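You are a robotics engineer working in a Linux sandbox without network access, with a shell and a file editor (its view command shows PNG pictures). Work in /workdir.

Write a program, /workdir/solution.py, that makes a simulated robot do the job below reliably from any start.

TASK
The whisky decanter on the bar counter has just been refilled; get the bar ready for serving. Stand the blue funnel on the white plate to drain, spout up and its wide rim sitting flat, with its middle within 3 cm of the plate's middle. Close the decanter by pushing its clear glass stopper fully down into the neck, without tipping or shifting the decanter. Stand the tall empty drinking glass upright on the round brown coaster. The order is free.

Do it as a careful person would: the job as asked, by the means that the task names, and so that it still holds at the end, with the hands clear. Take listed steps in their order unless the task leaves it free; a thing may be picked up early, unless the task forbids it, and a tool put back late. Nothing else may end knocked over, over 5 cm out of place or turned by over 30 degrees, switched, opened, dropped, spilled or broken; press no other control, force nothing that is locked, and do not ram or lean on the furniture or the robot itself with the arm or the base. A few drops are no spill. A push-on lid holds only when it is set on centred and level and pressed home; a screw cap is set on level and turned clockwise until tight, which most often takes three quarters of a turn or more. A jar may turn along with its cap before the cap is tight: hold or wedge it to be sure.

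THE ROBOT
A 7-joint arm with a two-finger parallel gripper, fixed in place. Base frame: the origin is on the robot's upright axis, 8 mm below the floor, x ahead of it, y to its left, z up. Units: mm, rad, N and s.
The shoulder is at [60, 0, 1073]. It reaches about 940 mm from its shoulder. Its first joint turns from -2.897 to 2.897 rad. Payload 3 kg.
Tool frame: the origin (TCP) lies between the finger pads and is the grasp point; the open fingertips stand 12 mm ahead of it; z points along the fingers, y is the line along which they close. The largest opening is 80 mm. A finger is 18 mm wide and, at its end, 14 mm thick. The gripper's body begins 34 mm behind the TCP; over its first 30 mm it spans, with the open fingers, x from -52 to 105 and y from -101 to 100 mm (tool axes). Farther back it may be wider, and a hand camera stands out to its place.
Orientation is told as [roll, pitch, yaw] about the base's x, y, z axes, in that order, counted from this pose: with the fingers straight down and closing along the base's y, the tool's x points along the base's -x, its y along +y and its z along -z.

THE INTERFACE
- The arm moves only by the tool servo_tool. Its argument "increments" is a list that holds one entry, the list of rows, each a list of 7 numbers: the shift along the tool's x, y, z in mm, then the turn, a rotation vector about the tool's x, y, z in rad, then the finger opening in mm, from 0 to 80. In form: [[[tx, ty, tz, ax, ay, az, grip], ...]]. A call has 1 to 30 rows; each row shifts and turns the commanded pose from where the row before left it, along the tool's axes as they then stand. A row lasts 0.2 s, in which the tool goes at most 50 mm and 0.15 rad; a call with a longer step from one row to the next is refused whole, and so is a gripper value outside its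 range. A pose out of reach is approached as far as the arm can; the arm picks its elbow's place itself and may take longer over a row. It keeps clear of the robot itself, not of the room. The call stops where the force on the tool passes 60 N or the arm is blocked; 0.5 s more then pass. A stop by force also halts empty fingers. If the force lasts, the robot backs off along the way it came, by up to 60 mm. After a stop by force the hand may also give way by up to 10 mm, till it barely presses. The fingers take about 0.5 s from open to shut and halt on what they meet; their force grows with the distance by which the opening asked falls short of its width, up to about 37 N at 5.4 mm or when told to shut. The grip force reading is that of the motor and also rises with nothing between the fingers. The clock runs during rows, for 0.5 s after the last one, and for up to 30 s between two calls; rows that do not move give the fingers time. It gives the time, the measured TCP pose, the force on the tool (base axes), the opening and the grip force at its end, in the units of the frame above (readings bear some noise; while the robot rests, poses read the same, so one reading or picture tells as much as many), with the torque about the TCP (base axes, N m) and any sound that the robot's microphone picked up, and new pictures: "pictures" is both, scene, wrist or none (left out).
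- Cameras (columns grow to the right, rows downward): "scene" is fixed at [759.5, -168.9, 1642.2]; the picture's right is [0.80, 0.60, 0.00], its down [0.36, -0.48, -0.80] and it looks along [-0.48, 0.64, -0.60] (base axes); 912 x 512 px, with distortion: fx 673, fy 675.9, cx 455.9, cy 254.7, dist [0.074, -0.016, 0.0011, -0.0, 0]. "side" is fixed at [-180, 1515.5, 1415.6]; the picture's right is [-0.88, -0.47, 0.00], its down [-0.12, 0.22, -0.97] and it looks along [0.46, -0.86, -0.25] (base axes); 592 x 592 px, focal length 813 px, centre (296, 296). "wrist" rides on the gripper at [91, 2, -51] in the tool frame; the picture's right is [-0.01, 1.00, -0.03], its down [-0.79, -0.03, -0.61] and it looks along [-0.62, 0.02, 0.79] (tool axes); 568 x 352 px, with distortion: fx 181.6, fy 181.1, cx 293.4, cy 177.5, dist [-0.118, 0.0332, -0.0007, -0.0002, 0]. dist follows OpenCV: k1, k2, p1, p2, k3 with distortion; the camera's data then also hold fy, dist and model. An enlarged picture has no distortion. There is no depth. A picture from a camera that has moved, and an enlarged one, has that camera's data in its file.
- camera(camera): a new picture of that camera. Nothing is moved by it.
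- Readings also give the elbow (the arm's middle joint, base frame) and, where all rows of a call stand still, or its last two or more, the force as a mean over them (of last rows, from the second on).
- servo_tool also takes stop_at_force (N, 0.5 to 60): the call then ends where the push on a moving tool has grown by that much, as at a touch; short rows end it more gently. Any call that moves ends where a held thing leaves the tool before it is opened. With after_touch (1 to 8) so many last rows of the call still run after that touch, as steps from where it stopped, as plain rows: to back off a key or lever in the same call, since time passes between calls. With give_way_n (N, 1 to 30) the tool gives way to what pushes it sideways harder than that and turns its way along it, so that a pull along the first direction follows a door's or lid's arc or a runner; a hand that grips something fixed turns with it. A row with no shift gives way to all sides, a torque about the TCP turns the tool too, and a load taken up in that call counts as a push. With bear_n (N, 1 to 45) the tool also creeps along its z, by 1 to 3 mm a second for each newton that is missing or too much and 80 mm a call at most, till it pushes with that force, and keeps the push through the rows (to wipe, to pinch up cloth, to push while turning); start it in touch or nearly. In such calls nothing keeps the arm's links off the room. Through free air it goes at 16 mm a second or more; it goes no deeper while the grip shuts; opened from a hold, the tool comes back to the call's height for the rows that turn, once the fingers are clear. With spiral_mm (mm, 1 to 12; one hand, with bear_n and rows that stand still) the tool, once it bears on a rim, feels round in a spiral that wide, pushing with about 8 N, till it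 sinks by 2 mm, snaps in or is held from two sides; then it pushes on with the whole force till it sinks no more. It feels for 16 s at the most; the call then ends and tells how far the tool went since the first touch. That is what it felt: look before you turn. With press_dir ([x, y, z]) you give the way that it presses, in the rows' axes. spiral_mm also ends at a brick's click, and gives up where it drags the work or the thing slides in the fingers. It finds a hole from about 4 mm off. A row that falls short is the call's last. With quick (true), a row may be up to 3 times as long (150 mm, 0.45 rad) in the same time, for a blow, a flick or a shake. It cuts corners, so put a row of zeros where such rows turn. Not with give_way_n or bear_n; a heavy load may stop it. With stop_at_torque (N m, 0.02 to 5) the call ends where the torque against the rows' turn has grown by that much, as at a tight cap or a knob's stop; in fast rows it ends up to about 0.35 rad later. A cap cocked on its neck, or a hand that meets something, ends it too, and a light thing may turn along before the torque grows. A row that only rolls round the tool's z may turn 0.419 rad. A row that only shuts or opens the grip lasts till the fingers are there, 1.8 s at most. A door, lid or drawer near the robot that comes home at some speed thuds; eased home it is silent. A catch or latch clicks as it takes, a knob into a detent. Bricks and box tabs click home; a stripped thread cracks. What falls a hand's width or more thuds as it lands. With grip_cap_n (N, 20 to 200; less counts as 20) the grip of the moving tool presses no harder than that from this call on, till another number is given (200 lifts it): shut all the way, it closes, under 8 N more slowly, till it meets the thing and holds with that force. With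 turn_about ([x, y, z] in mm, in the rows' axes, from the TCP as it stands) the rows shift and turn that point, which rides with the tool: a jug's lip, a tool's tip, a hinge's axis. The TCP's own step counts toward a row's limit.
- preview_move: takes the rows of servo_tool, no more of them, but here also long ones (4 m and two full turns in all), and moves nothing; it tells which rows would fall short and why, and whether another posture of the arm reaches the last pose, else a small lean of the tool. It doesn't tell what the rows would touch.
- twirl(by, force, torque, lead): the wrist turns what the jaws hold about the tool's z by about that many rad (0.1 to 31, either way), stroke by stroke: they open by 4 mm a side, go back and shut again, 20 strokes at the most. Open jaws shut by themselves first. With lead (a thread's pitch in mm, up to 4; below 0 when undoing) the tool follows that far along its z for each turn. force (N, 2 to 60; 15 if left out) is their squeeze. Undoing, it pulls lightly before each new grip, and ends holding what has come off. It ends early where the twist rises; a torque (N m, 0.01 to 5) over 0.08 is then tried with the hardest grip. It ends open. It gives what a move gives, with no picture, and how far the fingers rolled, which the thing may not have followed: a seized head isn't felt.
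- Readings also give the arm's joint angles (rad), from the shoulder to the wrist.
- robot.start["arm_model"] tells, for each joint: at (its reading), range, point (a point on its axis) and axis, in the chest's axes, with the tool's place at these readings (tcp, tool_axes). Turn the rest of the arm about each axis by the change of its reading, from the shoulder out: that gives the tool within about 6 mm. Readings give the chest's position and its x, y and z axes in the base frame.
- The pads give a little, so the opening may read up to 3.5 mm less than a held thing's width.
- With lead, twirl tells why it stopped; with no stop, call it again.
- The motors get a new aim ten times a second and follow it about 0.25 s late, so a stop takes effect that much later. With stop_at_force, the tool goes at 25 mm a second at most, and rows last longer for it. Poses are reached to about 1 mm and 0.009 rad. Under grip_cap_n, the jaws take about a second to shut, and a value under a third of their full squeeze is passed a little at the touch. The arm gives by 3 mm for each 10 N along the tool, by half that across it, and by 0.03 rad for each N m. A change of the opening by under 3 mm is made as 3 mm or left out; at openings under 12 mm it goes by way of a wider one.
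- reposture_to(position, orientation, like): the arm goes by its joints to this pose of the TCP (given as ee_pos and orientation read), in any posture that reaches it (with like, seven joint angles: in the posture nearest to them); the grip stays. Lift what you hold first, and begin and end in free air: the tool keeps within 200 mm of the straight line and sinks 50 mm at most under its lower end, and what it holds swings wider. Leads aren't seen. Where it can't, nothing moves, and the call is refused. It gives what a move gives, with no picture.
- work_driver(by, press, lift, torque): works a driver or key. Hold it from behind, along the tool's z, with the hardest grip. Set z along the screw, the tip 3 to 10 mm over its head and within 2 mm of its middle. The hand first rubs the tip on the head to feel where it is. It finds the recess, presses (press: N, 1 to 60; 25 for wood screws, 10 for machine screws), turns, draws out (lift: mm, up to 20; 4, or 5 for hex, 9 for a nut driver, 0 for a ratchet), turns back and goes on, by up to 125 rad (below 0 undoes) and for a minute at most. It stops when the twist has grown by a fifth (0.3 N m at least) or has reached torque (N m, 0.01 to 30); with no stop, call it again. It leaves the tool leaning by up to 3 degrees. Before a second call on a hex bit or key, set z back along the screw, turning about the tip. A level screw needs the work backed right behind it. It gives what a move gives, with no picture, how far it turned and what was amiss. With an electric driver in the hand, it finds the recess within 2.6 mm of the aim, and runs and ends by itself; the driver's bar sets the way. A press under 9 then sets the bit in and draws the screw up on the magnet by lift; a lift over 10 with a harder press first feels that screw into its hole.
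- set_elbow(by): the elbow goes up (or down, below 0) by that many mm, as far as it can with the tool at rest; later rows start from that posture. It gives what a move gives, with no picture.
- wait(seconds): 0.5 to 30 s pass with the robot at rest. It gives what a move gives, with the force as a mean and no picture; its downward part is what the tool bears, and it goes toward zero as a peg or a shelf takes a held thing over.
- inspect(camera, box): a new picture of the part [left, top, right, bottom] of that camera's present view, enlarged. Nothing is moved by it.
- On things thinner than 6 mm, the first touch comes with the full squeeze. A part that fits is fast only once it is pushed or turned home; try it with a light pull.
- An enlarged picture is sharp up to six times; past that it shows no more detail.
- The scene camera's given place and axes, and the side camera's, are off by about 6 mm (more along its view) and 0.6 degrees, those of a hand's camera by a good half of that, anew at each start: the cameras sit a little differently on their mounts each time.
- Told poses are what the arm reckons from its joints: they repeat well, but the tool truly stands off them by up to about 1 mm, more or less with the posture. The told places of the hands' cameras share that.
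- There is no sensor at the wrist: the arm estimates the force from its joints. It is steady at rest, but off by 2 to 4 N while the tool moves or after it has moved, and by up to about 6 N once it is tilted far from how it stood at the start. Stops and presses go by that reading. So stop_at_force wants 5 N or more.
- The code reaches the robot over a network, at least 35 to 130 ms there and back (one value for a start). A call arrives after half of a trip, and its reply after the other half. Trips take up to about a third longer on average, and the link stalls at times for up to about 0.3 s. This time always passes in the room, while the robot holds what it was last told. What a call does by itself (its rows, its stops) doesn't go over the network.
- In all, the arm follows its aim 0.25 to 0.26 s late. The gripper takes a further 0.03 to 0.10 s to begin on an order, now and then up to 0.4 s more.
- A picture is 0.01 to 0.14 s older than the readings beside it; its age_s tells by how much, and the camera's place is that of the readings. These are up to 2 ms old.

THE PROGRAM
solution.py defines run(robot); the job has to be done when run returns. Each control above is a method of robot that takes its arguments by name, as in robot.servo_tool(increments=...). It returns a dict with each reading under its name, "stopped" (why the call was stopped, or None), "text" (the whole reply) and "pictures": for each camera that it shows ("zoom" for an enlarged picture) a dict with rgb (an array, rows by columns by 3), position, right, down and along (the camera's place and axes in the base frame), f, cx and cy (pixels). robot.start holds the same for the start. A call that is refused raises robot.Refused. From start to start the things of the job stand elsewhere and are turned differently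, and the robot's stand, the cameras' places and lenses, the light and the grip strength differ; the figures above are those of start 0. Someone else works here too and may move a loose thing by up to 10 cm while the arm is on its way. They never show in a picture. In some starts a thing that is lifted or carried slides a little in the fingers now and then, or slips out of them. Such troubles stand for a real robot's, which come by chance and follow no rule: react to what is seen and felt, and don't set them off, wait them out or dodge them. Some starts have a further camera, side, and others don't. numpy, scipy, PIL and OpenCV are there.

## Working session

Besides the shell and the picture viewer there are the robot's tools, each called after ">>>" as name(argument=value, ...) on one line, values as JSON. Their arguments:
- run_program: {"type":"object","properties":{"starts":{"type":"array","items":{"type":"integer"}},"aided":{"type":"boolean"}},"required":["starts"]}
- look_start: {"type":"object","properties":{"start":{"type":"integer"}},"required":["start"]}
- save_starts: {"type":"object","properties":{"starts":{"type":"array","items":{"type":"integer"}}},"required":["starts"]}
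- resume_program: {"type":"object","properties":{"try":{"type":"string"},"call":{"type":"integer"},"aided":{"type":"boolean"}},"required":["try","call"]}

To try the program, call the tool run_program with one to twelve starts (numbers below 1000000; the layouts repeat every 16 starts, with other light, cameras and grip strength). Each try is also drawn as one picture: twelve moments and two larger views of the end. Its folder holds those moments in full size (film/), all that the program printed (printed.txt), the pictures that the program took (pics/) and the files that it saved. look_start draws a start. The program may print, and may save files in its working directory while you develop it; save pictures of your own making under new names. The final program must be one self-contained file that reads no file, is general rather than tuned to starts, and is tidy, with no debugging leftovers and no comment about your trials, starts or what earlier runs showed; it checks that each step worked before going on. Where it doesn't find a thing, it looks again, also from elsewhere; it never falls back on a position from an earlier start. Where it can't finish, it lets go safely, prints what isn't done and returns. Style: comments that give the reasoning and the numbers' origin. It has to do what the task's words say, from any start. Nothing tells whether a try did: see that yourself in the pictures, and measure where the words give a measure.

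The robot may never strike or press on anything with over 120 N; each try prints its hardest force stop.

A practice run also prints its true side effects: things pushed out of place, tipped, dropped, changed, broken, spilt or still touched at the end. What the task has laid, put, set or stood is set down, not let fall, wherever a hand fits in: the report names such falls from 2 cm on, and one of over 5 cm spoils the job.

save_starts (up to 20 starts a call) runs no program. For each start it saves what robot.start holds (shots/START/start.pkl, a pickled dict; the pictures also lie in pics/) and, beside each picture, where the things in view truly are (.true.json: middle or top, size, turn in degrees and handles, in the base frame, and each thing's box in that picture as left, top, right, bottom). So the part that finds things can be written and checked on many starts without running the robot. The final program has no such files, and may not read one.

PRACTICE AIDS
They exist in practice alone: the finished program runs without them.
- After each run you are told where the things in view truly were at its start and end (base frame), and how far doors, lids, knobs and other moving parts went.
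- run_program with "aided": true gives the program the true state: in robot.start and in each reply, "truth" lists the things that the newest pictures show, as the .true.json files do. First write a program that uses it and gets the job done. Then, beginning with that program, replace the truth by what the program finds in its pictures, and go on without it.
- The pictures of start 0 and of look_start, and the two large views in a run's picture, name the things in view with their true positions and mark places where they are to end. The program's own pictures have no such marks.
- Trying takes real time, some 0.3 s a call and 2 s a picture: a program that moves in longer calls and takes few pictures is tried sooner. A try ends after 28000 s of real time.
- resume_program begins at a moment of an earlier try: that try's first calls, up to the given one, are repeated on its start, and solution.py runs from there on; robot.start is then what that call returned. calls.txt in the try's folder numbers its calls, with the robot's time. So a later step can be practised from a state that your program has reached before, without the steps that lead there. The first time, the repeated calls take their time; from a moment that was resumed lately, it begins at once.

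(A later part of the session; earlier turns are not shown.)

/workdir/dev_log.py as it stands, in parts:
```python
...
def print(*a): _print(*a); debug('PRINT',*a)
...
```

```bash
cd /workdir && cp solution.py final_031.py && tail -3 runs/031_start215/calls.txt && awk '{printf "%s:%s:%s ", $1,$2,substr($4,1,5)}' runs/031_start222/calls.txt; echo; echo; awk '{printf "%s:%s:%s ", $1,$2,substr($4,1,5)}' runs/031_start215/calls.txt; echo; sed -n 1270,1741p solution.py
```

```text
117 225.0 s reposture_to
118 227.8 s reposture_to
119 229.2 s reposture_to
1:2.5:repos 2:3.4:repos 3:3.4:camer 4:5.4:repos 5:5.5:camer 6:9.4:repos 7:9.4:inspe 8:9.5:inspe 9:9.6:inspe 10:10.7:repos 11:10.8:inspe 12:15.0:repos 13:16.2:repos 14:17.2:repos 15:19.9:repos 16:21.9:repos 17:22.0:inspe 18:24.2:repos 19:24.5:inspe 20:27.7:repos 21:28.9:repos 22:28.9:inspe 23:30.0:repos 24:30.1:inspe 25:36.0:repos 26:37.7:repos 27:39.0:repos 28:40.2:repos 29:41.9:repos 30:43.1:repos 31:43.3:inspe 32:50.5:repos 33:52.7:repos 34:52.7:inspe 35:54.1:servo 36:57.4:servo 37:59.5:servo 38:60.9:servo 39:63.4:servo 40:68.8:servo 41:73.4:servo 42:75.5:repos 43:80.0:servo 44:81.5:repos 45:81.6:inspe 46:84.4:servo 47:89.5:servo 48:90.9:servo 49:92.3:servo 50:93.6:servo 51:95.8:servo 52:98.6:repos 53:100.5:repos 54:101.8:repos 55:101.8:inspe 56:101.9:inspe 57:102.0:inspe 58:102.2:inspe 59:102.3:inspe 60:104.6:repos 61:104.6:inspe 62:105.8:servo 63:109.8:servo 64:111.4:servo 65:112.8:servo 66:115.9:servo 67:121.5:servo 68:126.0:servo 69:130.6:servo 70:135.2:servo 71:136.4:repos 72:136.4:inspe 73:137.4:servo 74:143.9:servo 75:145.2:servo 76:146.6:servo 77:148.1:servo 78:150.7:servo 79:155.2:repos 80:161.1:repos 81:163.2:repos 82:164.4:repos 83:164.4:inspe 84:165.7:servo 85:169.8:servo 86:171.2:servo 87:172.5:servo 88:175.7:servo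 89:180.9:servo 90:185.2:servo 91:189.6:servo 92:193.9:servo 93:194.0:inspe 94:195.0:servo 95:195.0:inspe 96:197.0:servo 97:202.0:servo 98:203.2:servo 99:204.4:servo 100:205.8:servo 101:208.3:servo 102:211.0:repos 103:211.0:inspe 104:212.7:servo 105:214.3:servo 106:216.7:servo 107:218.0:servo 108:220.1:servo 109:226.5:servo 110:227.7:servo 111:229.2:servo 112:232.6:repos 113:233.6:repos 114:233.6:inspe 115:235.9:repos 116:235.9:inspe 117:240.0:repos 118:241.5:repos 119:242.8:repos 120:243.9:repos 121:249.0:servo 122:250.0:repos 123:250.1:inspe 124:251.3:repos 125:251.3:inspe 126:251.4:inspe 127:251.5:inspe 128:258.8:repos 129:258.8:inspe 130:266.7:servo 131:268.2:repos 132:269.4:repos 133:270.4:repos 134:272.0:repos 135:274.0:repos 136:275.5:repos 137:275.6:inspe 138:276.7:repos 139:276.8:inspe 140:287.7:repos 141:290.6:repos 142:291.8:repos 143:293.7:repos 

1:2.7:repos 2:4.1:repos 3:4.2:camer 4:6.2:repos 5:6.2:camer 6:11.3:repos 7:11.4:inspe 8:11.4:inspe 9:11.5:inspe 10:14.1:repos 11:14.2:inspe 12:16.7:repos 13:16.8:inspe 14:19.6:repos 15:20.4:repos 16:20.4:inspe 17:23.9:repos 18:25.1:repos 19:25.1:inspe 20:26.8:repos 21:26.8:inspe 22:29.1:repos 23:31.4:repos 24:34.1:repos 25:34.1:inspe 26:41.1:repos 27:42.6:repos 28:42.7:inspe 29:43.9:servo 30:47.0:servo 31:48.4:servo 32:49.7:servo 33:52.3:servo 34:56.8:servo 35:56.9:inspe 36:59.5:servo 37:64.8:servo 38:66.1:servo 39:67.3:servo 40:68.6:servo 41:70.8:servo 42:74.5:repos 43:75.7:repos 44:76.7:repos 45:76.7:inspe 46:77.9:servo 47:81.8:servo 48:83.4:servo 49:84.8:servo 50:87.9:servo 51:92.1:servo 52:96.0:servo 53:97.1:repos 54:97.2:inspe 55:98.2:servo 56:99.3:repos 57:105.9:servo 58:107.2:servo 59:108.6:servo 60:110.1:servo 61:112.7:servo 62:113.8:repos 63:116.6:repos 64:121.5:repos 65:122.4:repos 66:122.4:inspe 67:123.7:servo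 68:127.8:servo 69:129.2:servo 70:130.5:servo 71:133.7:servo 72:138.4:servo 73:142.4:servo 74:146.3:servo 75:147.5:repos 76:151.4:servo 77:151.5:inspe 78:152.5:servo 79:152.5:inspe 80:154.5:servo 81:159.6:servo 82:161.0:servo 83:162.4:servo 84:163.7:servo 85:166.3:servo 86:167.9:repos 87:168.0:inspe 88:169.7:servo 89:171.2:servo 90:174.1:servo 91:175.4:servo 92:177.6:servo 93:179.7:servo 94:186.1:servo 95:187.4:servo 96:189.0:servo 97:191.6:repos 98:191.6:inspe 99:194.0:repos 100:194.1:inspe 101:197.1:repos 102:198.0:repos 103:198.0:inspe 104:199.8:repos 105:199.8:inspe 106:199.9:inspe 107:200.0:inspe 108:207.5:repos 109:208.6:repos 110:208.6:inspe 111:210.9:repos 112:212.0:repos 113:213.8:repos 114:213.8:inspe 115:215.3:repos 116:215.3:inspe 117:225.0:repos 118:227.8:repos 119:229.2:repos 

    def set_jaws(self, opening):
        """Three still rows cover the half second that the fingers take."""
        self.opening, self.grip = float(opening), None
        self.stand(3)


class Eyes:
    """Takes pictures, enlarged onto what matters."""

    def __init__(self, robot, arm):
        self.robot, self.arm = robot, arm
        pictures = robot.start["pictures"]
        self.errors = {camera: np.zeros(6) for camera in pictures}
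        self.first = {camera: View(camera, picture, robot.start, self.errors[camera])
                      for camera, picture in pictures.items()}
        self.first_pose = arm.tcp, arm.axes
        self.fixed = [camera for camera in pictures if camera != "wrist"]

    def look(self, camera, points=None, subject=None):
        """A picture that just holds these points, or else the whole view.  The
        load in the hand counts as being in the way, unless it is the subject."""
        box = None if points is None else self._box(camera, np.asarray(points))
        if box is None:
            picture = ask(self.robot, "camera", camera=camera)["pictures"][camera]
        else:
            picture = ask(self.robot, "inspect", camera=camera, box=box)["pictures"]["zoom"]
        view = View(camera, picture, self.arm.reading, self.errors[camera])
        if self.arm.grip and self.arm.grip.thing is not subject:
            load = self.arm.grip.thing
            parts = load.parts()
            if load.name == "glass":        # its wall can be seen through, not its base or rim
                parts = [np.vstack([ring(31, 0), ring(31, 16)]),
                         *(ring(RIM_RADIUS, 145, 48)[:, None] + ring(4, 0, 6))]
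            for corners in parts:
                view.blank(view.open, load.to_base(corners))
        return view

    def _box(self, camera, points):
        """The part of the camera's present view that holds the points; None if next to none does."""
        view = self.first[camera]
        if camera == "wrist":
            # It rides with the tool, so its first picture still tells what lies where.
            tcp, axes = self.first_pose
            points = tcp + (points - self.arm.tcp) @ self.arm.axes @ axes.T
        pixels = np.clip(view.project(points), 0, view.size)
        low, high = pixels.min(0), pixels.max(0)
        if (high - low).min() < 12:
            return None
        return [*map(float, low), *map(float, high)]


# ---------------------------------------------------------------- knowing the bar

TALLEST = 300.0     # a wine bottle: until it is seen, the top counts as full of them
FOUND = 0.27        # search scores lie above 0.4 on a thing and below 0.2 off it


class Bar:
    """What has been seen of the counter, and the looking that it takes."""

    def __init__(self, arm, eyes):
        self.arm, self.eyes = arm, eyes
        self.counter = self._find_counter()
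        self.things = {}
        self.calibrated = False     # whether counter and cameras have been measured
        self.clutter = TALLEST * (mesh(MAP_US, MAP_VS)[..., :2].min(-1) > 0)

    def space(self, *without):
        return Space(self.counter, self.clutter, [t for t in self.things.values() if t not in without])

    def _find_counter(self):
        """With the hand drawn in, pans its camera toward where the first pictures
        suggest the counter, and further each way if its outline isn't plain."""
        views = [view for camera, view in self.eyes.first.items() if camera != "side"]
        guess = find_counter(views)[0]
        square = guess.state[3] + np.pi / 2
        middle = np.clip(bearing(guess.to_base([BAY_WIDTH / 2, 200, 0])), square - 0.3, square + 0.3)
        start = bearing(self.arm.tcp)
        middle = np.clip(middle, start - 1.2, start + 1.2)
        side = np.copysign(0.4, start - middle)
        for count, toward in enumerate((start, middle + side, middle - side, start - 2 * side, start + 2 * side)):
            # Beyond a bearing of 1.4 the forearm would near the post.
            stance = np.array([300, min(toward, 1.4), SHOULDER[2] + 190, 0, 0, 0, 0])
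            with suppress(Trouble):         # a picture from short of there serves too
                if not self.arm.repose(stance):
                    self.arm.move(stance, 16)
            if count:
                views.append(self.eyes.look("wrist"))
            if count > 1:
                counter, score = find_counter(views)
                if score > 0.7:
                    return counter
        raise Trouble("the counter was not found")

    def _lookout(self, u, roll, space):
        """A stance for looking at the top from about u along its front edge.
        Under the hand the camera looks across the top, over it nearly down."""
        along, back, tilt = (x.ravel() for x in np.meshgrid(
            np.arange(-150, 151, 30), np.arange(0, 121, 30), np.arange(0.15, 0.9, 0.1)))
        tcp = self.counter.to_base(np.stack([u + along, (90 if roll else -30) - back, 0 * back + TALLEST + 45], -1))
        sight = self.counter.to_base([350, 290, 0]) - tcp
        stances = stance_at(tcp, bearing(tcp) if roll else np.arctan2(sight[:, 1], sight[:, 0]), tilt, roll)
        stances[:, RADIAL] = stances[:, RADIAL].clip(300)
        stances[:, SWING] = stances[:, SWING].clip(-1.6, 1.6)
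        cost = (space.risk(stances, self.arm.riders)[0] + (along**2 + back**2) / 200**2
                + 2 * (tilt - (0.85 if roll else 0.15)) ** 2)
        return stances[cost.argmin()]

    def stand_back(self):
        """Leaves the hand high before the front edge, well away from the tall decanter."""
        space, decanter = self.space(), self.things.get("decanter")
        on_left = decanter and self.counter.to_local(decanter.foot)[0] < BAY_WIDTH / 2
        self.arm.go(self._lookout(600 if on_left else 200, 0, space), space)

    def survey(self):
        """Finds all that stands in the bay; while a thing is missing, from other places."""
        bay = self.counter.to_base([(u, v, w) for u in (-20, 780) for v, w in ((-20, 0), (WALL, 0), (450, 200))])
        for aside in (0, 70, -70):
            views = self._tour(aside, bay)
            self.things = self._interpret(views)
            stopper = self.things["stopper"]
            if stopper.score < FOUND or stopper.state[2] < 0:
                # It is small and clear.  If it shows faintly or has toppled, it takes
                # enlarged pictures; by chance they bear out a quarter of an outline at most.
                close = self._tour(aside, stopper.pivot + np.vstack([ring(70, -25, 8), ring(70, 45, 8)]))
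                if fit_stopper(stopper, [view for view in close if view.camera == "wrist"]) < 0.35:
                    del self.things["stopper"]
            self.clutter = clutter_heights(views, self.counter, self.things.values())
            if len(self.things) == len(PROFILES):
                self.calibrated = True
                return
        print("Not found:", ", ".join(name for name in PROFILES if name not in self.things))

    def _tour(self, aside, points):
        """Pictures that hold these points: seven by the hand camera, one by each of the others."""
        counter, space = self.counter, self.space()
        rounds = [(0, (20, 240, 460, 700)), (-np.pi, (150, 450, 700))]
        views = []
        for roll, us in rounds[::1 if self.arm.stance[ROLL] > -np.pi / 2 else -1]:
            for u in us[::1 if counter.to_local(self.arm.tcp)[0] < 350 else -1]:
                self.arm.go(self._lookout(u + aside, roll, space), space)
                views.append(self.eyes.look("wrist", points))
                if u == 20:         # from here the arm hides least
                    views += [self.eyes.look(camera, points) for camera in self.eyes.fixed]
        return views

    def _interpret(self, views):
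        """The things that these views show, by name.  The first time, they also calibrate the cameras."""
        counter, things = self.counter, {}
        wrist = [view for view in views if view.camera == "wrist"]

        def fit(reaches):
            unknowns = [(thing.state, thing.doubt) for thing in things.values()]
            if not self.calibrated:
                unknowns += [(counter.state, (10, 10, 10, 0.03)), (wrist[0].error, CAMERA_DOUBT["wrist"])]
            adjust([counter, *things.values()], wrist, unknowns, reaches)

        def find(names, pictures):
            for view in pictures:
                prepare(view, counter, counter.to_base([350, 250, 50]))
            for name in names:
                # A thing stands on the top, or else already in its place, or has toppled.
                finds = [search(name, pictures, counter, others=things.values())]
                if name in SEATS and SEATS[name][0] in things:
                    base = things[SEATS[name][0]]
                    finds.append(search(name, pictures, counter, base.foot, 0.4 * base.radius, SEATS[name][1]))
                    finds[-1].score *= 1.3      # so small a patch holds few chance matches
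                if name == "stopper":
                    finds.append(search(name, pictures, counter, lift=-TOPPLED_DROP, others=things.values()))
                thing = max(finds, key=lambda found: found.score)
                if thing.score > FOUND or name == "stopper":
                    things[name] = thing

        # The edges and the coloured things set the cameras right; only then do
        # the thin lines of the clear things agree between the pictures.
        if not self.calibrated:
            adjust([counter], wrist, [(counter.state, (20, 20, 15, 0.05))], (30, 15, 6))
        find(("coaster", "plate", "funnel"), wrist)
        fit((10, 5, 3, 2))
        for view in views:
            if view.camera != "wrist" and not self.calibrated:
                adjust([counter, *things.values()], [view], [(view.error, CAMERA_DOUBT[view.camera])],
                       (35, 20, 10, 5, 3))
        find(("glass", "decanter", "stopper"), views)
        fit((5, 3, 2, 2))
        for thing in things.values():
            if may_lean(thing, things.values()):
                adjust([thing], wrist, [(thing.state, (20, 20, 10, 0, 0.03, 0.2, 0.2))], (20, 14, 10, 5, 3, 2))
        if "funnel" in things:
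            things["funnel"].state[3] = tab_direction(things["funnel"], wrist)
        return things

    def _close_look(self, thing, shifts):
        """Which of these shifts the hand camera shows the thing to have; None if none."""
        heights = (max(thing.height - 80, -10) if thing.name != "decanter" else 180, thing.height + 10)
        corners = thing.to_base(np.vstack([ring(thing.radius + 12, h, 8) for h in heights]))
        view = self.eyes.look("wrist", np.vstack([corners + shifts[0], corners + shifts[-1]]), thing)
        shift, score = best_shift(thing, view, shifts)
        return shift if score > 0.33 else None      # about midway between chance and a faint outline

    def look_again(self, thing):
        """Checks from close by that the thing is still where it was, else finds it
        anew round about.  Gives how far its place had to be corrected."""
        before = thing.foot
        nearby = mesh(*[np.arange(-10, 10.1, 0.5)] * 2).reshape(-1, 3)
        shift = self._close_look(thing, nearby)
        if shift is not None and np.linalg.norm(shift) < 4:
            thing.state[:3] += shift / 2        # either measure is good to about 1 mm
            return np.linalg.norm(thing.foot - before)
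        around = before + np.vstack([ring(170, 0, 8), ring(170, thing.height, 8)])
        views = [prepare(self.eyes.look(camera, around), self.counter, before)
                 for camera in ("wrist", *self.eyes.fixed)]
        found = search(thing.name, views, self.counter, before, lift=thing.state[2])
        # If all cameras agree with the survey, that outweighs one faint outline.
        if found.score <= FOUND or apart(found.foot, before) > 3.5:
            found.state[3:] = thing.state[3:]
            shift = self._close_look(found, nearby) if found.score > FOUND else None
            if shift is None:
                raise Trouble(f"the {thing.name} is no longer where it was")
            thing.state[:3] = found.state[:3] + shift
        return np.linalg.norm(thing.foot - before)

    def measure_slide(self):
        """Looks how far down the load has slid in the fingers, and allows for it."""
        grip = self.arm.grip
        shifts = mesh(np.arange(-2, 2.1, 0.5), np.arange(-25, 4, 0.5))[..., :2].reshape(-1, 2)
        shift = self._close_look(grip.thing, shifts @ [self.arm.axes[:, 1], UP])
        if shift is not None and shift[2] < -3:
            grip.slide(-shift[2])
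            grip.thing.state[2] += shift[2]


# ---------------------------------------------------------------- the job

BUMP = 11       # N: safely more than the force reading wanders, which is 4 N either way


def seat_of(name, bar):
    """The middle of the place on which the thing's foot is to end."""
    base, height = SEATS[name]
    return bar.things[base].foot + height * bar.things[base].state[4] * UP


def in_sight(name, bar):
    return name in bar.things and SEATS[name][0] in bar.things


def on_seat(name, bar):
    """Within 17 mm the glass is wholly on the coaster.  The funnel's rim and tab
    stay off the slope of the plate only within 6 mm."""
    if not in_sight(name, bar):
        return False
    middle = bar.things[name].to_base([TAB / 2 if name == "funnel" else 0, 0, 0])
    return apart(middle, seat_of(name, bar)) < (6 if name == "funnel" else 17)


def holds_fast(arm):
    """A push fit snaps as it takes, and pops if it lets go again."""
    return arm.sounds.rfind("snap") > arm.sounds.rfind("pop")


def is_done(name, arm, bar):
    return on_seat(name, bar) and (name != "stopper" or holds_fast(arm))


def check_room(gap, name):
    if gap < -15:       # the clutter's map errs on the large side by about so much
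        raise Trouble(f"there is no room for the hand at the {name}")


def hover_over(name, arm, bar):
    """Brings the open hand over the thing and makes sure of its place.  Gives the grip for it."""
    thing = bar.things[name]
    for _ in range(4):
        space = bar.space(thing)
        grip = choose_grip(thing, seat_of(name, bar), space)
        _, gap, heading = grip.best_taking(space)
        check_room(gap, name)
        arm.go(raised(grip.taking(heading), grip.hover), bar.space())
        if bar.look_again(thing) < 10:
            grip.origin, grip.spin = grip.taking(heading), thing.state[3] - heading
            return grip
    raise Trouble(f"the {name} does not stay put")


def grasp(name, arm, bar):
    """Comes down on the thing, takes hold and checks the width that the fingers feel."""
    thing, grip = bar.things[name], hover_over(name, arm, bar)
    arm.move(raised(grip.origin, grip.hover - 12))
    arm.move(grip.origin, 5, stop_at_force=BUMP)
    arm.set_jaws(grip.width + 7)        # shutting from close by doesn't knock it
    arm.set_jaws(0)
    if abs(arm.gap - grip.width) > 7:
        raise Trouble(f"the fingers shut to {arm.gap:.0f} mm, not on the {name}")
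    arm.grip, grip.gap = grip, arm.gap
    thing.state[5:] = 0         # however it leant, it is upright by the time it arrives


def bring_over(name, above, arm, bar):
    """Lifts the held thing, and carries it to so far above its seat."""
    grip, base = arm.grip, bar.things[SEATS[name][0]]

    def goal(heading):
        # The plate's flat well is only just wide enough for the funnel's rim and tab together.
        aside = (name == "funnel") * TAB / 2 * level(grip.spin + heading)
        return grip.stance(seat_of(name, bar) + above * UP - aside, heading)

    arm.move(raised(grip.origin, grip.hover - 17), 6)
    if grip.slid:
        arm.move(raised(arm.stance, grip.slid), 6)
    for _ in range(4):
        space = bar.space(grip.thing)
        _, gap, heading = grip.best_placing(seat_of(name, bar), space)
        check_room(gap, base.name)
        path = space.route(arm.stance, goal(heading), arm.riders, carrying=True)
        # The glass would hide the coaster, so it halts short for the look.
        way_left = np.linalg.norm(pose_of(path)[0] - pose_of(path[-1])[0], axis=1)
        halt = np.argmax(way_left <= (85 if name == "glass" else 0.1))
        arm.glide(path[:halt + 1], 14)
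        if bar.look_again(base) < 10:
            return arm.glide([*path[halt:], goal(heading)], 14)
    raise Trouble(f"the {base.name} does not stay put")


def let_go(arm, grip):
    """Opens the fingers, first only just, and lifts them clear."""
    arm.set_jaws(min(arm.gap + 8, 80))
    arm.set_jaws(80)
    arm.move(raised(arm.stance, grip.hover))


def stand_on_seat(name, arm, bar):
    """Carries the glass or the funnel over, and lets go only when it feels it stand."""
    # The funnel clears the plate's 14 mm rim even if it slides to its spout's tip.
    above = 40 if name == "funnel" else 30
    grasp(name, arm, bar)
    bring_over(name, above, arm, bar)
    if not arm.feel_down(above + 15):
        raise Trouble(f"the {name} met nothing to stand on")
    let_go(arm, arm.grip)


def insert_stopper(arm, bar):
    """Lowers the held stopper into the neck; the depth of the touch tells whether it is in."""
    stopper = arm.grip.thing
    bring_over("stopper", PLUG_LENGTH + SLIDE + 12, arm, bar)
    seat, heading = seat_of("stopper", bar), arm.stance[BEARING] + arm.stance[SWING]
    bar.measure_slide()
    # A centred plug first touches 2 mm short of home; one that is over 3 mm off catches
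    # in the mouth 9 mm short.  The camera errs most along its view, so that is searched first.
    entered = seat[2] + 5.5
    for offset in (np.zeros(3), *ring(3.5, 0, 4, heading)[[0, 2, 1, 3]]):
        arm.move(arm.grip.stance(seat + offset + (PLUG_LENGTH + 6) * UP, heading), 5, stop_at_force=BUMP)
        if not arm.feel_down(PLUG_LENGTH + 14):
            raise Trouble("the stopper met no neck")
        if stopper.foot[2] > entered:
            bar.measure_slide()
        if stopper.foot[2] <= entered:
            return
        arm.move(raised(arm.stance, 15), 5)
    raise Trouble("the stopper did not enter the neck")


def push_home(arm, bar):
    """Presses on the stopper's head in stages until it snaps in, so no harder than it needs."""
    push = hover_over("stopper", arm, bar)
    arm.set_jaws(0)
    arm.move(raised(push.origin, 12), 5, stop_at_force=BUMP)
    if not arm.feel_down(22):
        raise Trouble("the fingertips met no stopper")
    way = -UP @ arm.axes        # plumb, however the hand leans, or the decanter would tip
    for force in (15, 25, 35, 45):
        arm.stand(8, bear_n=force, press_dir=way.tolist())
        if holds_fast(arm):
            break
    else:
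        # A fit takes up to 42 N and the force reading may be 6 N off; 2.5 mm add 8 N.
        arm.creep(-2.5)
    # The arm has given by up to 16 mm.  Taken back slowly, that doesn't spring the fit open.
    arm.creep(20)
    arm.move(raised(push.origin, push.hover))
    arm.set_jaws(80)


def lay_down_afresh(arm, bar):
    """Moves a toppled stopper to where the next attempt has room to right it."""
    grip, space = arm.grip, bar.space(arm.grip.thing)
    foot = space.clearing() - TOPPLED_DROP * UP
    arm.move(raised(grip.origin, 30), 6)
    arm.go(grip.stance(foot + 25 * UP, grip.best_placing(foot, space)[2]), space)
    if not arm.feel_down(40):
        raise Trouble("the stopper met nothing to lie on")
    let_go(arm, grip)


def close_decanter(name, arm, bar):
    """Takes the stopper through whichever steps it still needs."""
    if not on_seat(name, bar):
        grasp(name, arm, bar)
        if isinstance(arm.grip, Turnover):
            return lay_down_afresh(arm, bar)
        insert_stopper(arm, bar)
        let_go(arm, arm.grip)
    if not holds_fast(arm):
        push_home(arm, bar)


JOBS = {"glass": stand_on_seat, "funnel": stand_on_seat, "stopper": close_decanter}
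ATTEMPTS = 6        # for each job


def rise(by, arm, bar):
    """Lifts the hand by so much, or as far as the cabinet leaves room."""
    way = raised(arm.stance, np.linspace(0, by, 13)[:, None])
    gaps = Space(bar.counter, 0 * bar.clutter, []).risk(way, arm.riders)[1]
    arm.move(way[gaps >= min(gaps[0], 12)][-1], 6)


def free_hand(arm, bar):
    """After trouble.  A load is set down where it came from, or failing that where it is."""
    grip = arm.grip
    if grip and not grip.failing:
        with suppress(Trouble):
            rise(25, arm, bar)
            arm.go(raised(grip.origin, 30), bar.space(grip.thing))
    with suppress(Trouble):
        if arm.grip:
            arm.feel_down(max(grip.thing.state[2], 0) + 15)
            return let_go(arm, grip)
    with suppress(Trouble):
        if arm.gap > 3:         # fingers that are shut on nothing rise first, as they are
            arm.set_jaws(80)
        rise(50, arm, bar)
    arm.set_jaws(80)


def serve(arm, bar):
    """Surveys and works by turns, until a survey shows nothing more to try.
    Gives the jobs that are left."""
    tries, left = dict.fromkeys(JOBS, 0), list(JOBS)
    for _ in range(ATTEMPTS * len(JOBS) + 1):
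        try:
            bar.survey()
            left = [name for name in JOBS if not is_done(name, arm, bar)]
            # A job that has failed twice gives way to the others.
            todo = sorted((name for name in left if tries[name] < ATTEMPTS), key=lambda name: tries[name] // 2)
            todo = [name for name in todo if in_sight(name, bar)]
            if not todo:
                break
            for name in todo:
                tries[name] += 1
                JOBS[name](name, arm, bar)
        except MISHAPS as trouble:
            print(f"Looking again, because {trouble}.")
            free_hand(arm, bar)
    with suppress(Trouble):
        bar.stand_back()
    return left


def run(robot):
    """Does the job, and tells what the last survey showed to be left."""
    arm, left = Arm(robot), list(JOBS)
    try:
        left = serve(arm, Bar(arm, Eyes(robot, arm)))
    except MISHAPS as trouble:
        print(f"Giving up, because {trouble}.")
    for name in left:
        print(f"Not done: the {name} is not in its place at the {SEATS[name][0]}.")
    if not left:
        print("The bar is ready.")
```

View /workdir/runs/031_start222/film.png

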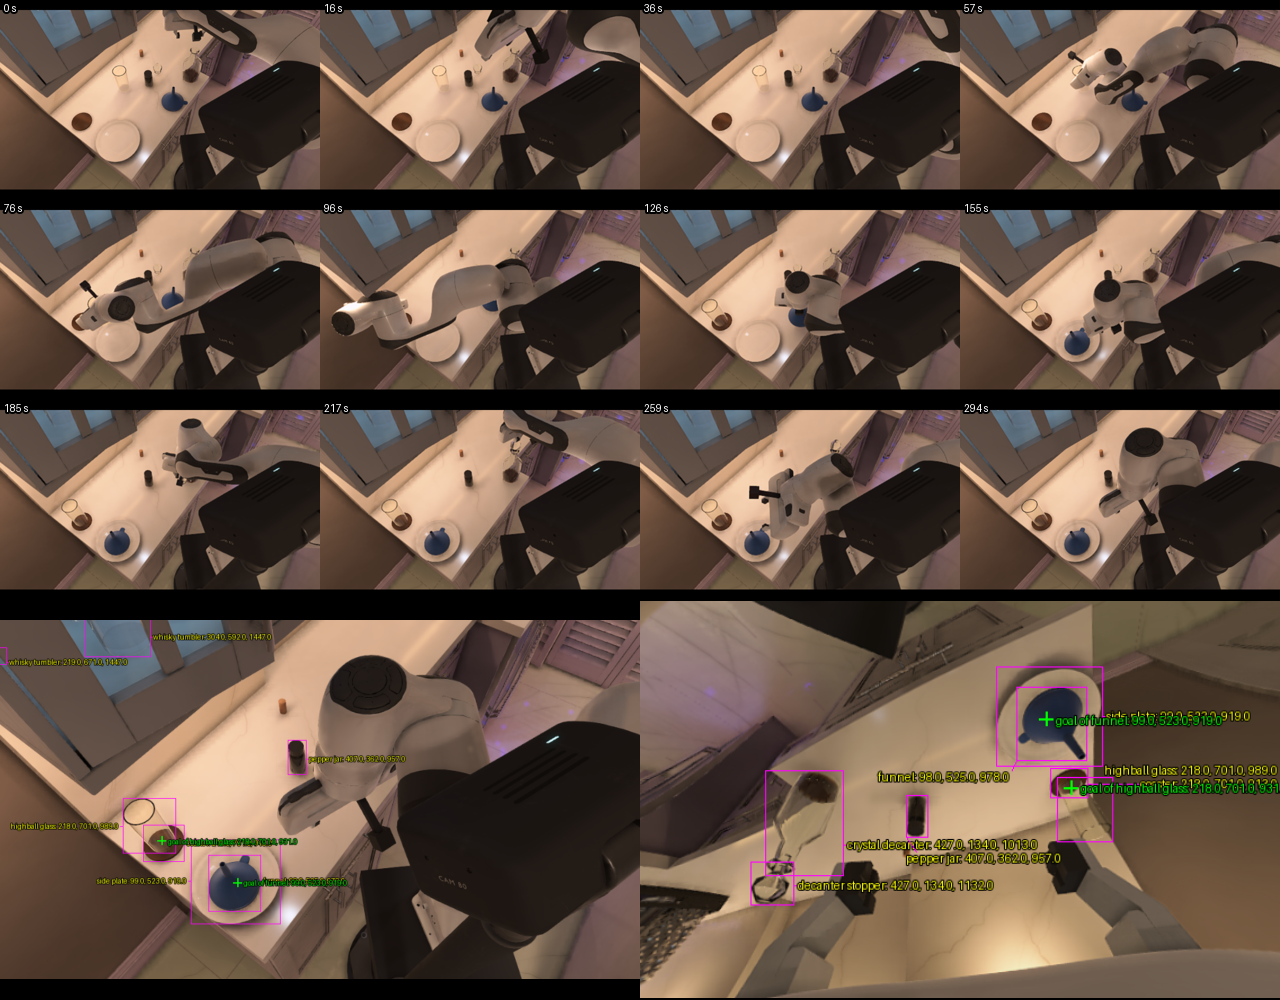

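```bash
cd /workdir && cat > solution.py <<'EOF'
def run(robot):
    for cam in ("wrist", "scene", "side"):
        try:
            r = robot.camera(camera=cam)
        except robot.Refused:
            continue
        for t in r.get("truth") or []:
            s = str(t)
            if any(k in s for k in ("stopper", "decanter", "funnel")):
                print(cam, s[:140])
    print(r["ee_pos"], r["orientation"])
EOF
```

```text
(no output)
```

>>> resume_program(try="031_start215", call=116, aided=true)

```text
start 215: the program crashed; ended at 216 s after 3 calls; force stops 0; side effects: none; picture: runs/032_start215/film.png
truly, at the start (base frame, mm): funnel middle [424.0, 349.0, 968.0], turned -130.0 degrees; side plate middle [257.0, 519.0, 915.0], turned 101.0 degrees; crystal decanter middle [523.0, 220.0, 1009.0], turned -138.0 degrees; highball glass middle [471.0, 554.0, 978.0], turned 37.0 degrees; coaster middle [391.0, 790.0, 909.0], turned 167.0 degrees; drink can middle [666.0, 343.0, 966.0], turned 88.0 degrees; decanter stopper middle [565.0, 380.0, 943.0], turned -50.0 degrees
truly, at the end (base frame, mm): funnel middle [259.0, 520.0, 974.0], turned -90.0 degrees; side plate middle [258.0, 520.0, 915.0], turned 101.0 degrees; crystal decanter middle [524.0, 220.0, 1009.0], turned -138.0 degrees; highball glass middle [391.0, 788.0, 985.0], turned 50.0 degrees; coaster middle [391.0, 790.0, 909.0], turned 167.0 degrees; decanter stopper middle [524.0, 220.0, 1128.0], turned 2.0 degrees; drink can middle [666.0, 343.0, 966.0], turned 88.0 degrees; whisky tumbler middle [588.0, 508.0, 1443.0], turned -47.0 degrees
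truly, parts that move: left bar cabinet drawer slides from 0 (shut) to 408 (open) mm: 0 at the start, 0 to 0 on the way, 0 at the end
wrist {'name': 'funnel', 'centre': [259.0, 520.0, 974.0], 'size': [135.0, 115.0, 125.0], 'yaw': -90.0, 'tilt': 0, 'foot_top_z': [912.0, 1037.0]}
wrist {'name': 'crystal decanter', 'centre': [524.0, 220.0, 1009.0], 'size': [92.0, 92.0, 207.0], 'yaw': -138.0, 'tilt': 0, 'foot_top_z': [905.0, 
wrist {'name': 'decanter stopper', 'centre': [524.0, 220.0, 1128.0], 'size': [48.0, 48.0, 76.0], 'yaw': 2.0, 'tilt': 0, 'foot_top_z': [1090.0, 116
scene {'name': 'funnel', 'centre': [259.0, 520.0, 974.0], 'size': [135.0, 115.0, 125.0], 'yaw': -90.0, 'tilt': 0, 'foot_top_z': [912.0, 1037.0]}
scene {'name': 'crystal decanter', 'centre': [524.0, 220.0, 1009.0], 'size': [92.0, 92.0, 207.0], 'yaw': -138.0, 'tilt': 0, 'foot_top_z': [905.0, 
scene {'name': 'decanter stopper', 'centre': [524.0, 220.0, 1128.0], 'size': [48.0, 48.0, 76.0], 'yaw': 2.0, 'tilt': 0, 'foot_top_z': [1090.0, 116
side {'name': 'funnel', 'centre': [259.0, 520.0, 974.0], 'size': [135.0, 115.0, 125.0], 'yaw': -90.0, 'tilt': 0, 'foot_top_z': [912.0, 1037.0]}
side {'name': 'crystal decanter', 'centre': [524.0, 220.0, 1009.0], 'size': [92.0, 92.0, 207.0], 'yaw': -138.0, 'tilt': 0, 'foot_top_z': [905.0, 
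side {'name': 'decanter stopper', 'centre': [524.0, 220.0, 1128.0], 'size': [48.0, 48.0, 76.0], 'yaw': 2.0, 'tilt': 0, 'foot_top_z': [1090.0, 116
Traceback (most recent call last):
  File "solution.py", line 11, in run
    print(r["ee_pos"], r["orientation"])
          ~^^^^^^^^^^
KeyError: 'ee_pos'
```

>>> resume_program(try="031_start222", call=52, aided=true)

```text
start 222: the program crashed; ended at 99 s after 3 calls; force stops 0; side effects: none; picture: runs/033_start222/film.png
truly, at the start (base frame, mm): funnel middle [281.0, 240.0, 972.0], turned -102.0 degrees; side plate middle [99.0, 523.0, 919.0], turned -125.0 degrees; crystal decanter middle [427.0, 134.0, 1013.0], turned 91.0 degrees; highball glass middle [394.0, 496.0, 982.0], turned -25.0 degrees; coaster middle [218.0, 701.0, 913.0], turned 62.0 degrees; decanter stopper middle [474.0, 309.0, 947.0], turned -42.0 degrees; oregano jar middle [585.0, 183.0, 957.0], turned -89.0 degrees; whisky tumbler middle [304.0, 592.0, 1447.0], turned -32.0 degrees
truly, at the end (base frame, mm): funnel middle [281.0, 240.0, 972.0], turned -102.0 degrees; side plate middle [99.0, 523.0, 919.0], turned -125.0 degrees; crystal decanter middle [427.0, 134.0, 1013.0], turned 91.0 degrees; highball glass middle [218.0, 701.0, 989.0], turned -82.0 degrees; coaster middle [218.0, 701.0, 913.0], turned 62.0 degrees; whisky tumbler middle [219.0, 671.0, 1447.0], turned -49.0 degrees; whisky tumbler middle [304.0, 592.0, 1447.0], turned -32.0 degrees; left bar cabinet drawer middle [315.0, 411.0, 768.0], slid to 0.0 (shut 0.0, open 408.0)
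truly, parts that move: left glass cabinet left door turns from 0 (shut) to 92 (open) degrees: 11.7 at the start, 11.7 to 11.7 on the way, 11.7 at the end; left glass cabinet right door turns from 0 (shut) to 92 (open) degrees: 0 at the start, 0 to 0 on the way, 0 at the end; left bar cabinet drawer slides from 0 (shut) to 408 (open) mm: 0 at the start, 0 to 0 on the way, 0 at the end
wrist {'name': 'funnel', 'centre': [281.0, 240.0, 972.0], 'size': [135.0, 115.0, 125.0], 'yaw': -102.0, 'tilt': 0, 'foot_top_z': [909.0, 1034.0]}
wrist {'name': 'crystal decanter', 'centre': [427.0, 134.0, 1013.0], 'size': [92.0, 92.0, 207.0], 'yaw': 91.0, 'tilt': 0, 'foot_top_z': [909.0, 11
scene {'name': 'funnel', 'centre': [281.0, 240.0, 972.0], 'size': [135.0, 115.0, 125.0], 'yaw': -102.0, 'tilt': 0, 'foot_top_z': [909.0, 1034.0]}
scene {'name': 'crystal decanter', 'centre': [427.0, 134.0, 1013.0], 'size': [92.0, 92.0, 207.0], 'yaw': 91.0, 'tilt': 0, 'foot_top_z': [909.0, 11
side {'name': 'funnel', 'centre': [281.0, 240.0, 972.0], 'size': [135.0, 115.0, 125.0], 'yaw': -102.0, 'tilt': 0, 'foot_top_z': [909.0, 1034.0]}
side {'name': 'crystal decanter', 'centre': [427.0, 134.0, 1013.0], 'size': [92.0, 92.0, 207.0], 'yaw': 91.0, 'tilt': 0, 'foot_top_z': [909.0, 11
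Traceback (most recent call last):
  File "solution.py", line 11, in run
    print(r["ee_pos"], r["orientation"])
          ~^^^^^^^^^^
KeyError: 'ee_pos'
```

>>> resume_program(try="031_start222", call=54, aided=true)

```text
start 222: the program crashed; ended at 102 s after 3 calls; force stops 0; side effects: none; picture: runs/034_start222/film.png
truly, at the start (base frame, mm): funnel middle [281.0, 240.0, 972.0], turned -102.0 degrees; side plate middle [99.0, 523.0, 919.0], turned -125.0 degrees; crystal decanter middle [427.0, 134.0, 1013.0], turned 91.0 degrees; highball glass middle [394.0, 496.0, 982.0], turned -25.0 degrees; coaster middle [218.0, 701.0, 913.0], turned 62.0 degrees; decanter stopper middle [474.0, 309.0, 947.0], turned -42.0 degrees; oregano jar middle [585.0, 183.0, 957.0], turned -89.0 degrees; whisky tumbler middle [304.0, 592.0, 1447.0], turned -32.0 degrees
truly, at the end (base frame, mm): funnel middle [334.0, 241.0, 972.0], turned -102.0 degrees; side plate middle [99.0, 523.0, 919.0], turned -125.0 degrees; crystal decanter middle [427.0, 134.0, 1013.0], turned 91.0 degrees; highball glass middle [218.0, 701.0, 989.0], turned -82.0 degrees; coaster middle [218.0, 701.0, 913.0], turned 62.0 degrees; decanter stopper middle [474.0, 309.0, 947.0], turned -42.0 degrees; oregano jar middle [585.0, 183.0, 957.0], turned -89.0 degrees; left bar cabinet drawer middle [315.0, 411.0, 768.0], slid to 0.0 (shut 0.0, open 408.0); wine cork middle [621.0, 392.0, 931.0], turned -42.0 degrees
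truly, parts that move: left bar cabinet drawer slides from 0 (shut) to 408 (open) mm: 0 at the start, 0 to 0 on the way, 0 at the end
wrist {'name': 'funnel', 'centre': [334.0, 241.0, 972.0], 'size': [135.0, 115.0, 125.0], 'yaw': -102.0, 'tilt': 0, 'foot_top_z': [909.0, 1034.0]}
wrist {'name': 'crystal decanter', 'centre': [427.0, 134.0, 1013.0], 'size': [92.0, 92.0, 207.0], 'yaw': 91.0, 'tilt': 0, 'foot_top_z': [909.0, 11
wrist {'name': 'decanter stopper', 'centre': [474.0, 309.0, 947.0], 'size': [48.0, 48.0, 76.0], 'yaw': -42.0, 'tilt': 0, 'foot_top_z': [909.0, 985
scene {'name': 'funnel', 'centre': [334.0, 241.0, 972.0], 'size': [135.0, 115.0, 125.0], 'yaw': -102.0, 'tilt': 0, 'foot_top_z': [909.0, 1034.0]}
scene {'name': 'crystal decanter', 'centre': [427.0, 134.0, 1013.0], 'size': [92.0, 92.0, 207.0], 'yaw': 91.0, 'tilt': 0, 'foot_top_z': [909.0, 11
scene {'name': 'decanter stopper', 'centre': [474.0, 309.0, 947.0], 'size': [48.0, 48.0, 76.0], 'yaw': -42.0, 'tilt': 0, 'foot_top_z': [909.0, 985
side {'name': 'funnel', 'centre': [334.0, 241.0, 972.0], 'size': [135.0, 115.0, 125.0], 'yaw': -102.0, 'tilt': 0, 'foot_top_z': [909.0, 1034.0]}
side {'name': 'crystal decanter', 'centre': [427.0, 134.0, 1013.0], 'size': [92.0, 92.0, 207.0], 'yaw': 91.0, 'tilt': 0, 'foot_top_z': [909.0, 11
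side {'name': 'decanter stopper', 'centre': [474.0, 309.0, 947.0], 'size': [48.0, 48.0, 76.0], 'yaw': -42.0, 'tilt': 0, 'foot_top_z': [909.0, 985
Traceback (most recent call last):
  File "solution.py", line 11, in run
    print(r["ee_pos"], r["orientation"])
          ~^^^^^^^^^^
KeyError: 'ee_pos'
```

```bash
cd /workdir && cp final_031.py solution.py && cmp solution.py runs/031_start215/solution.py && echo restored
```

```text
restored
```

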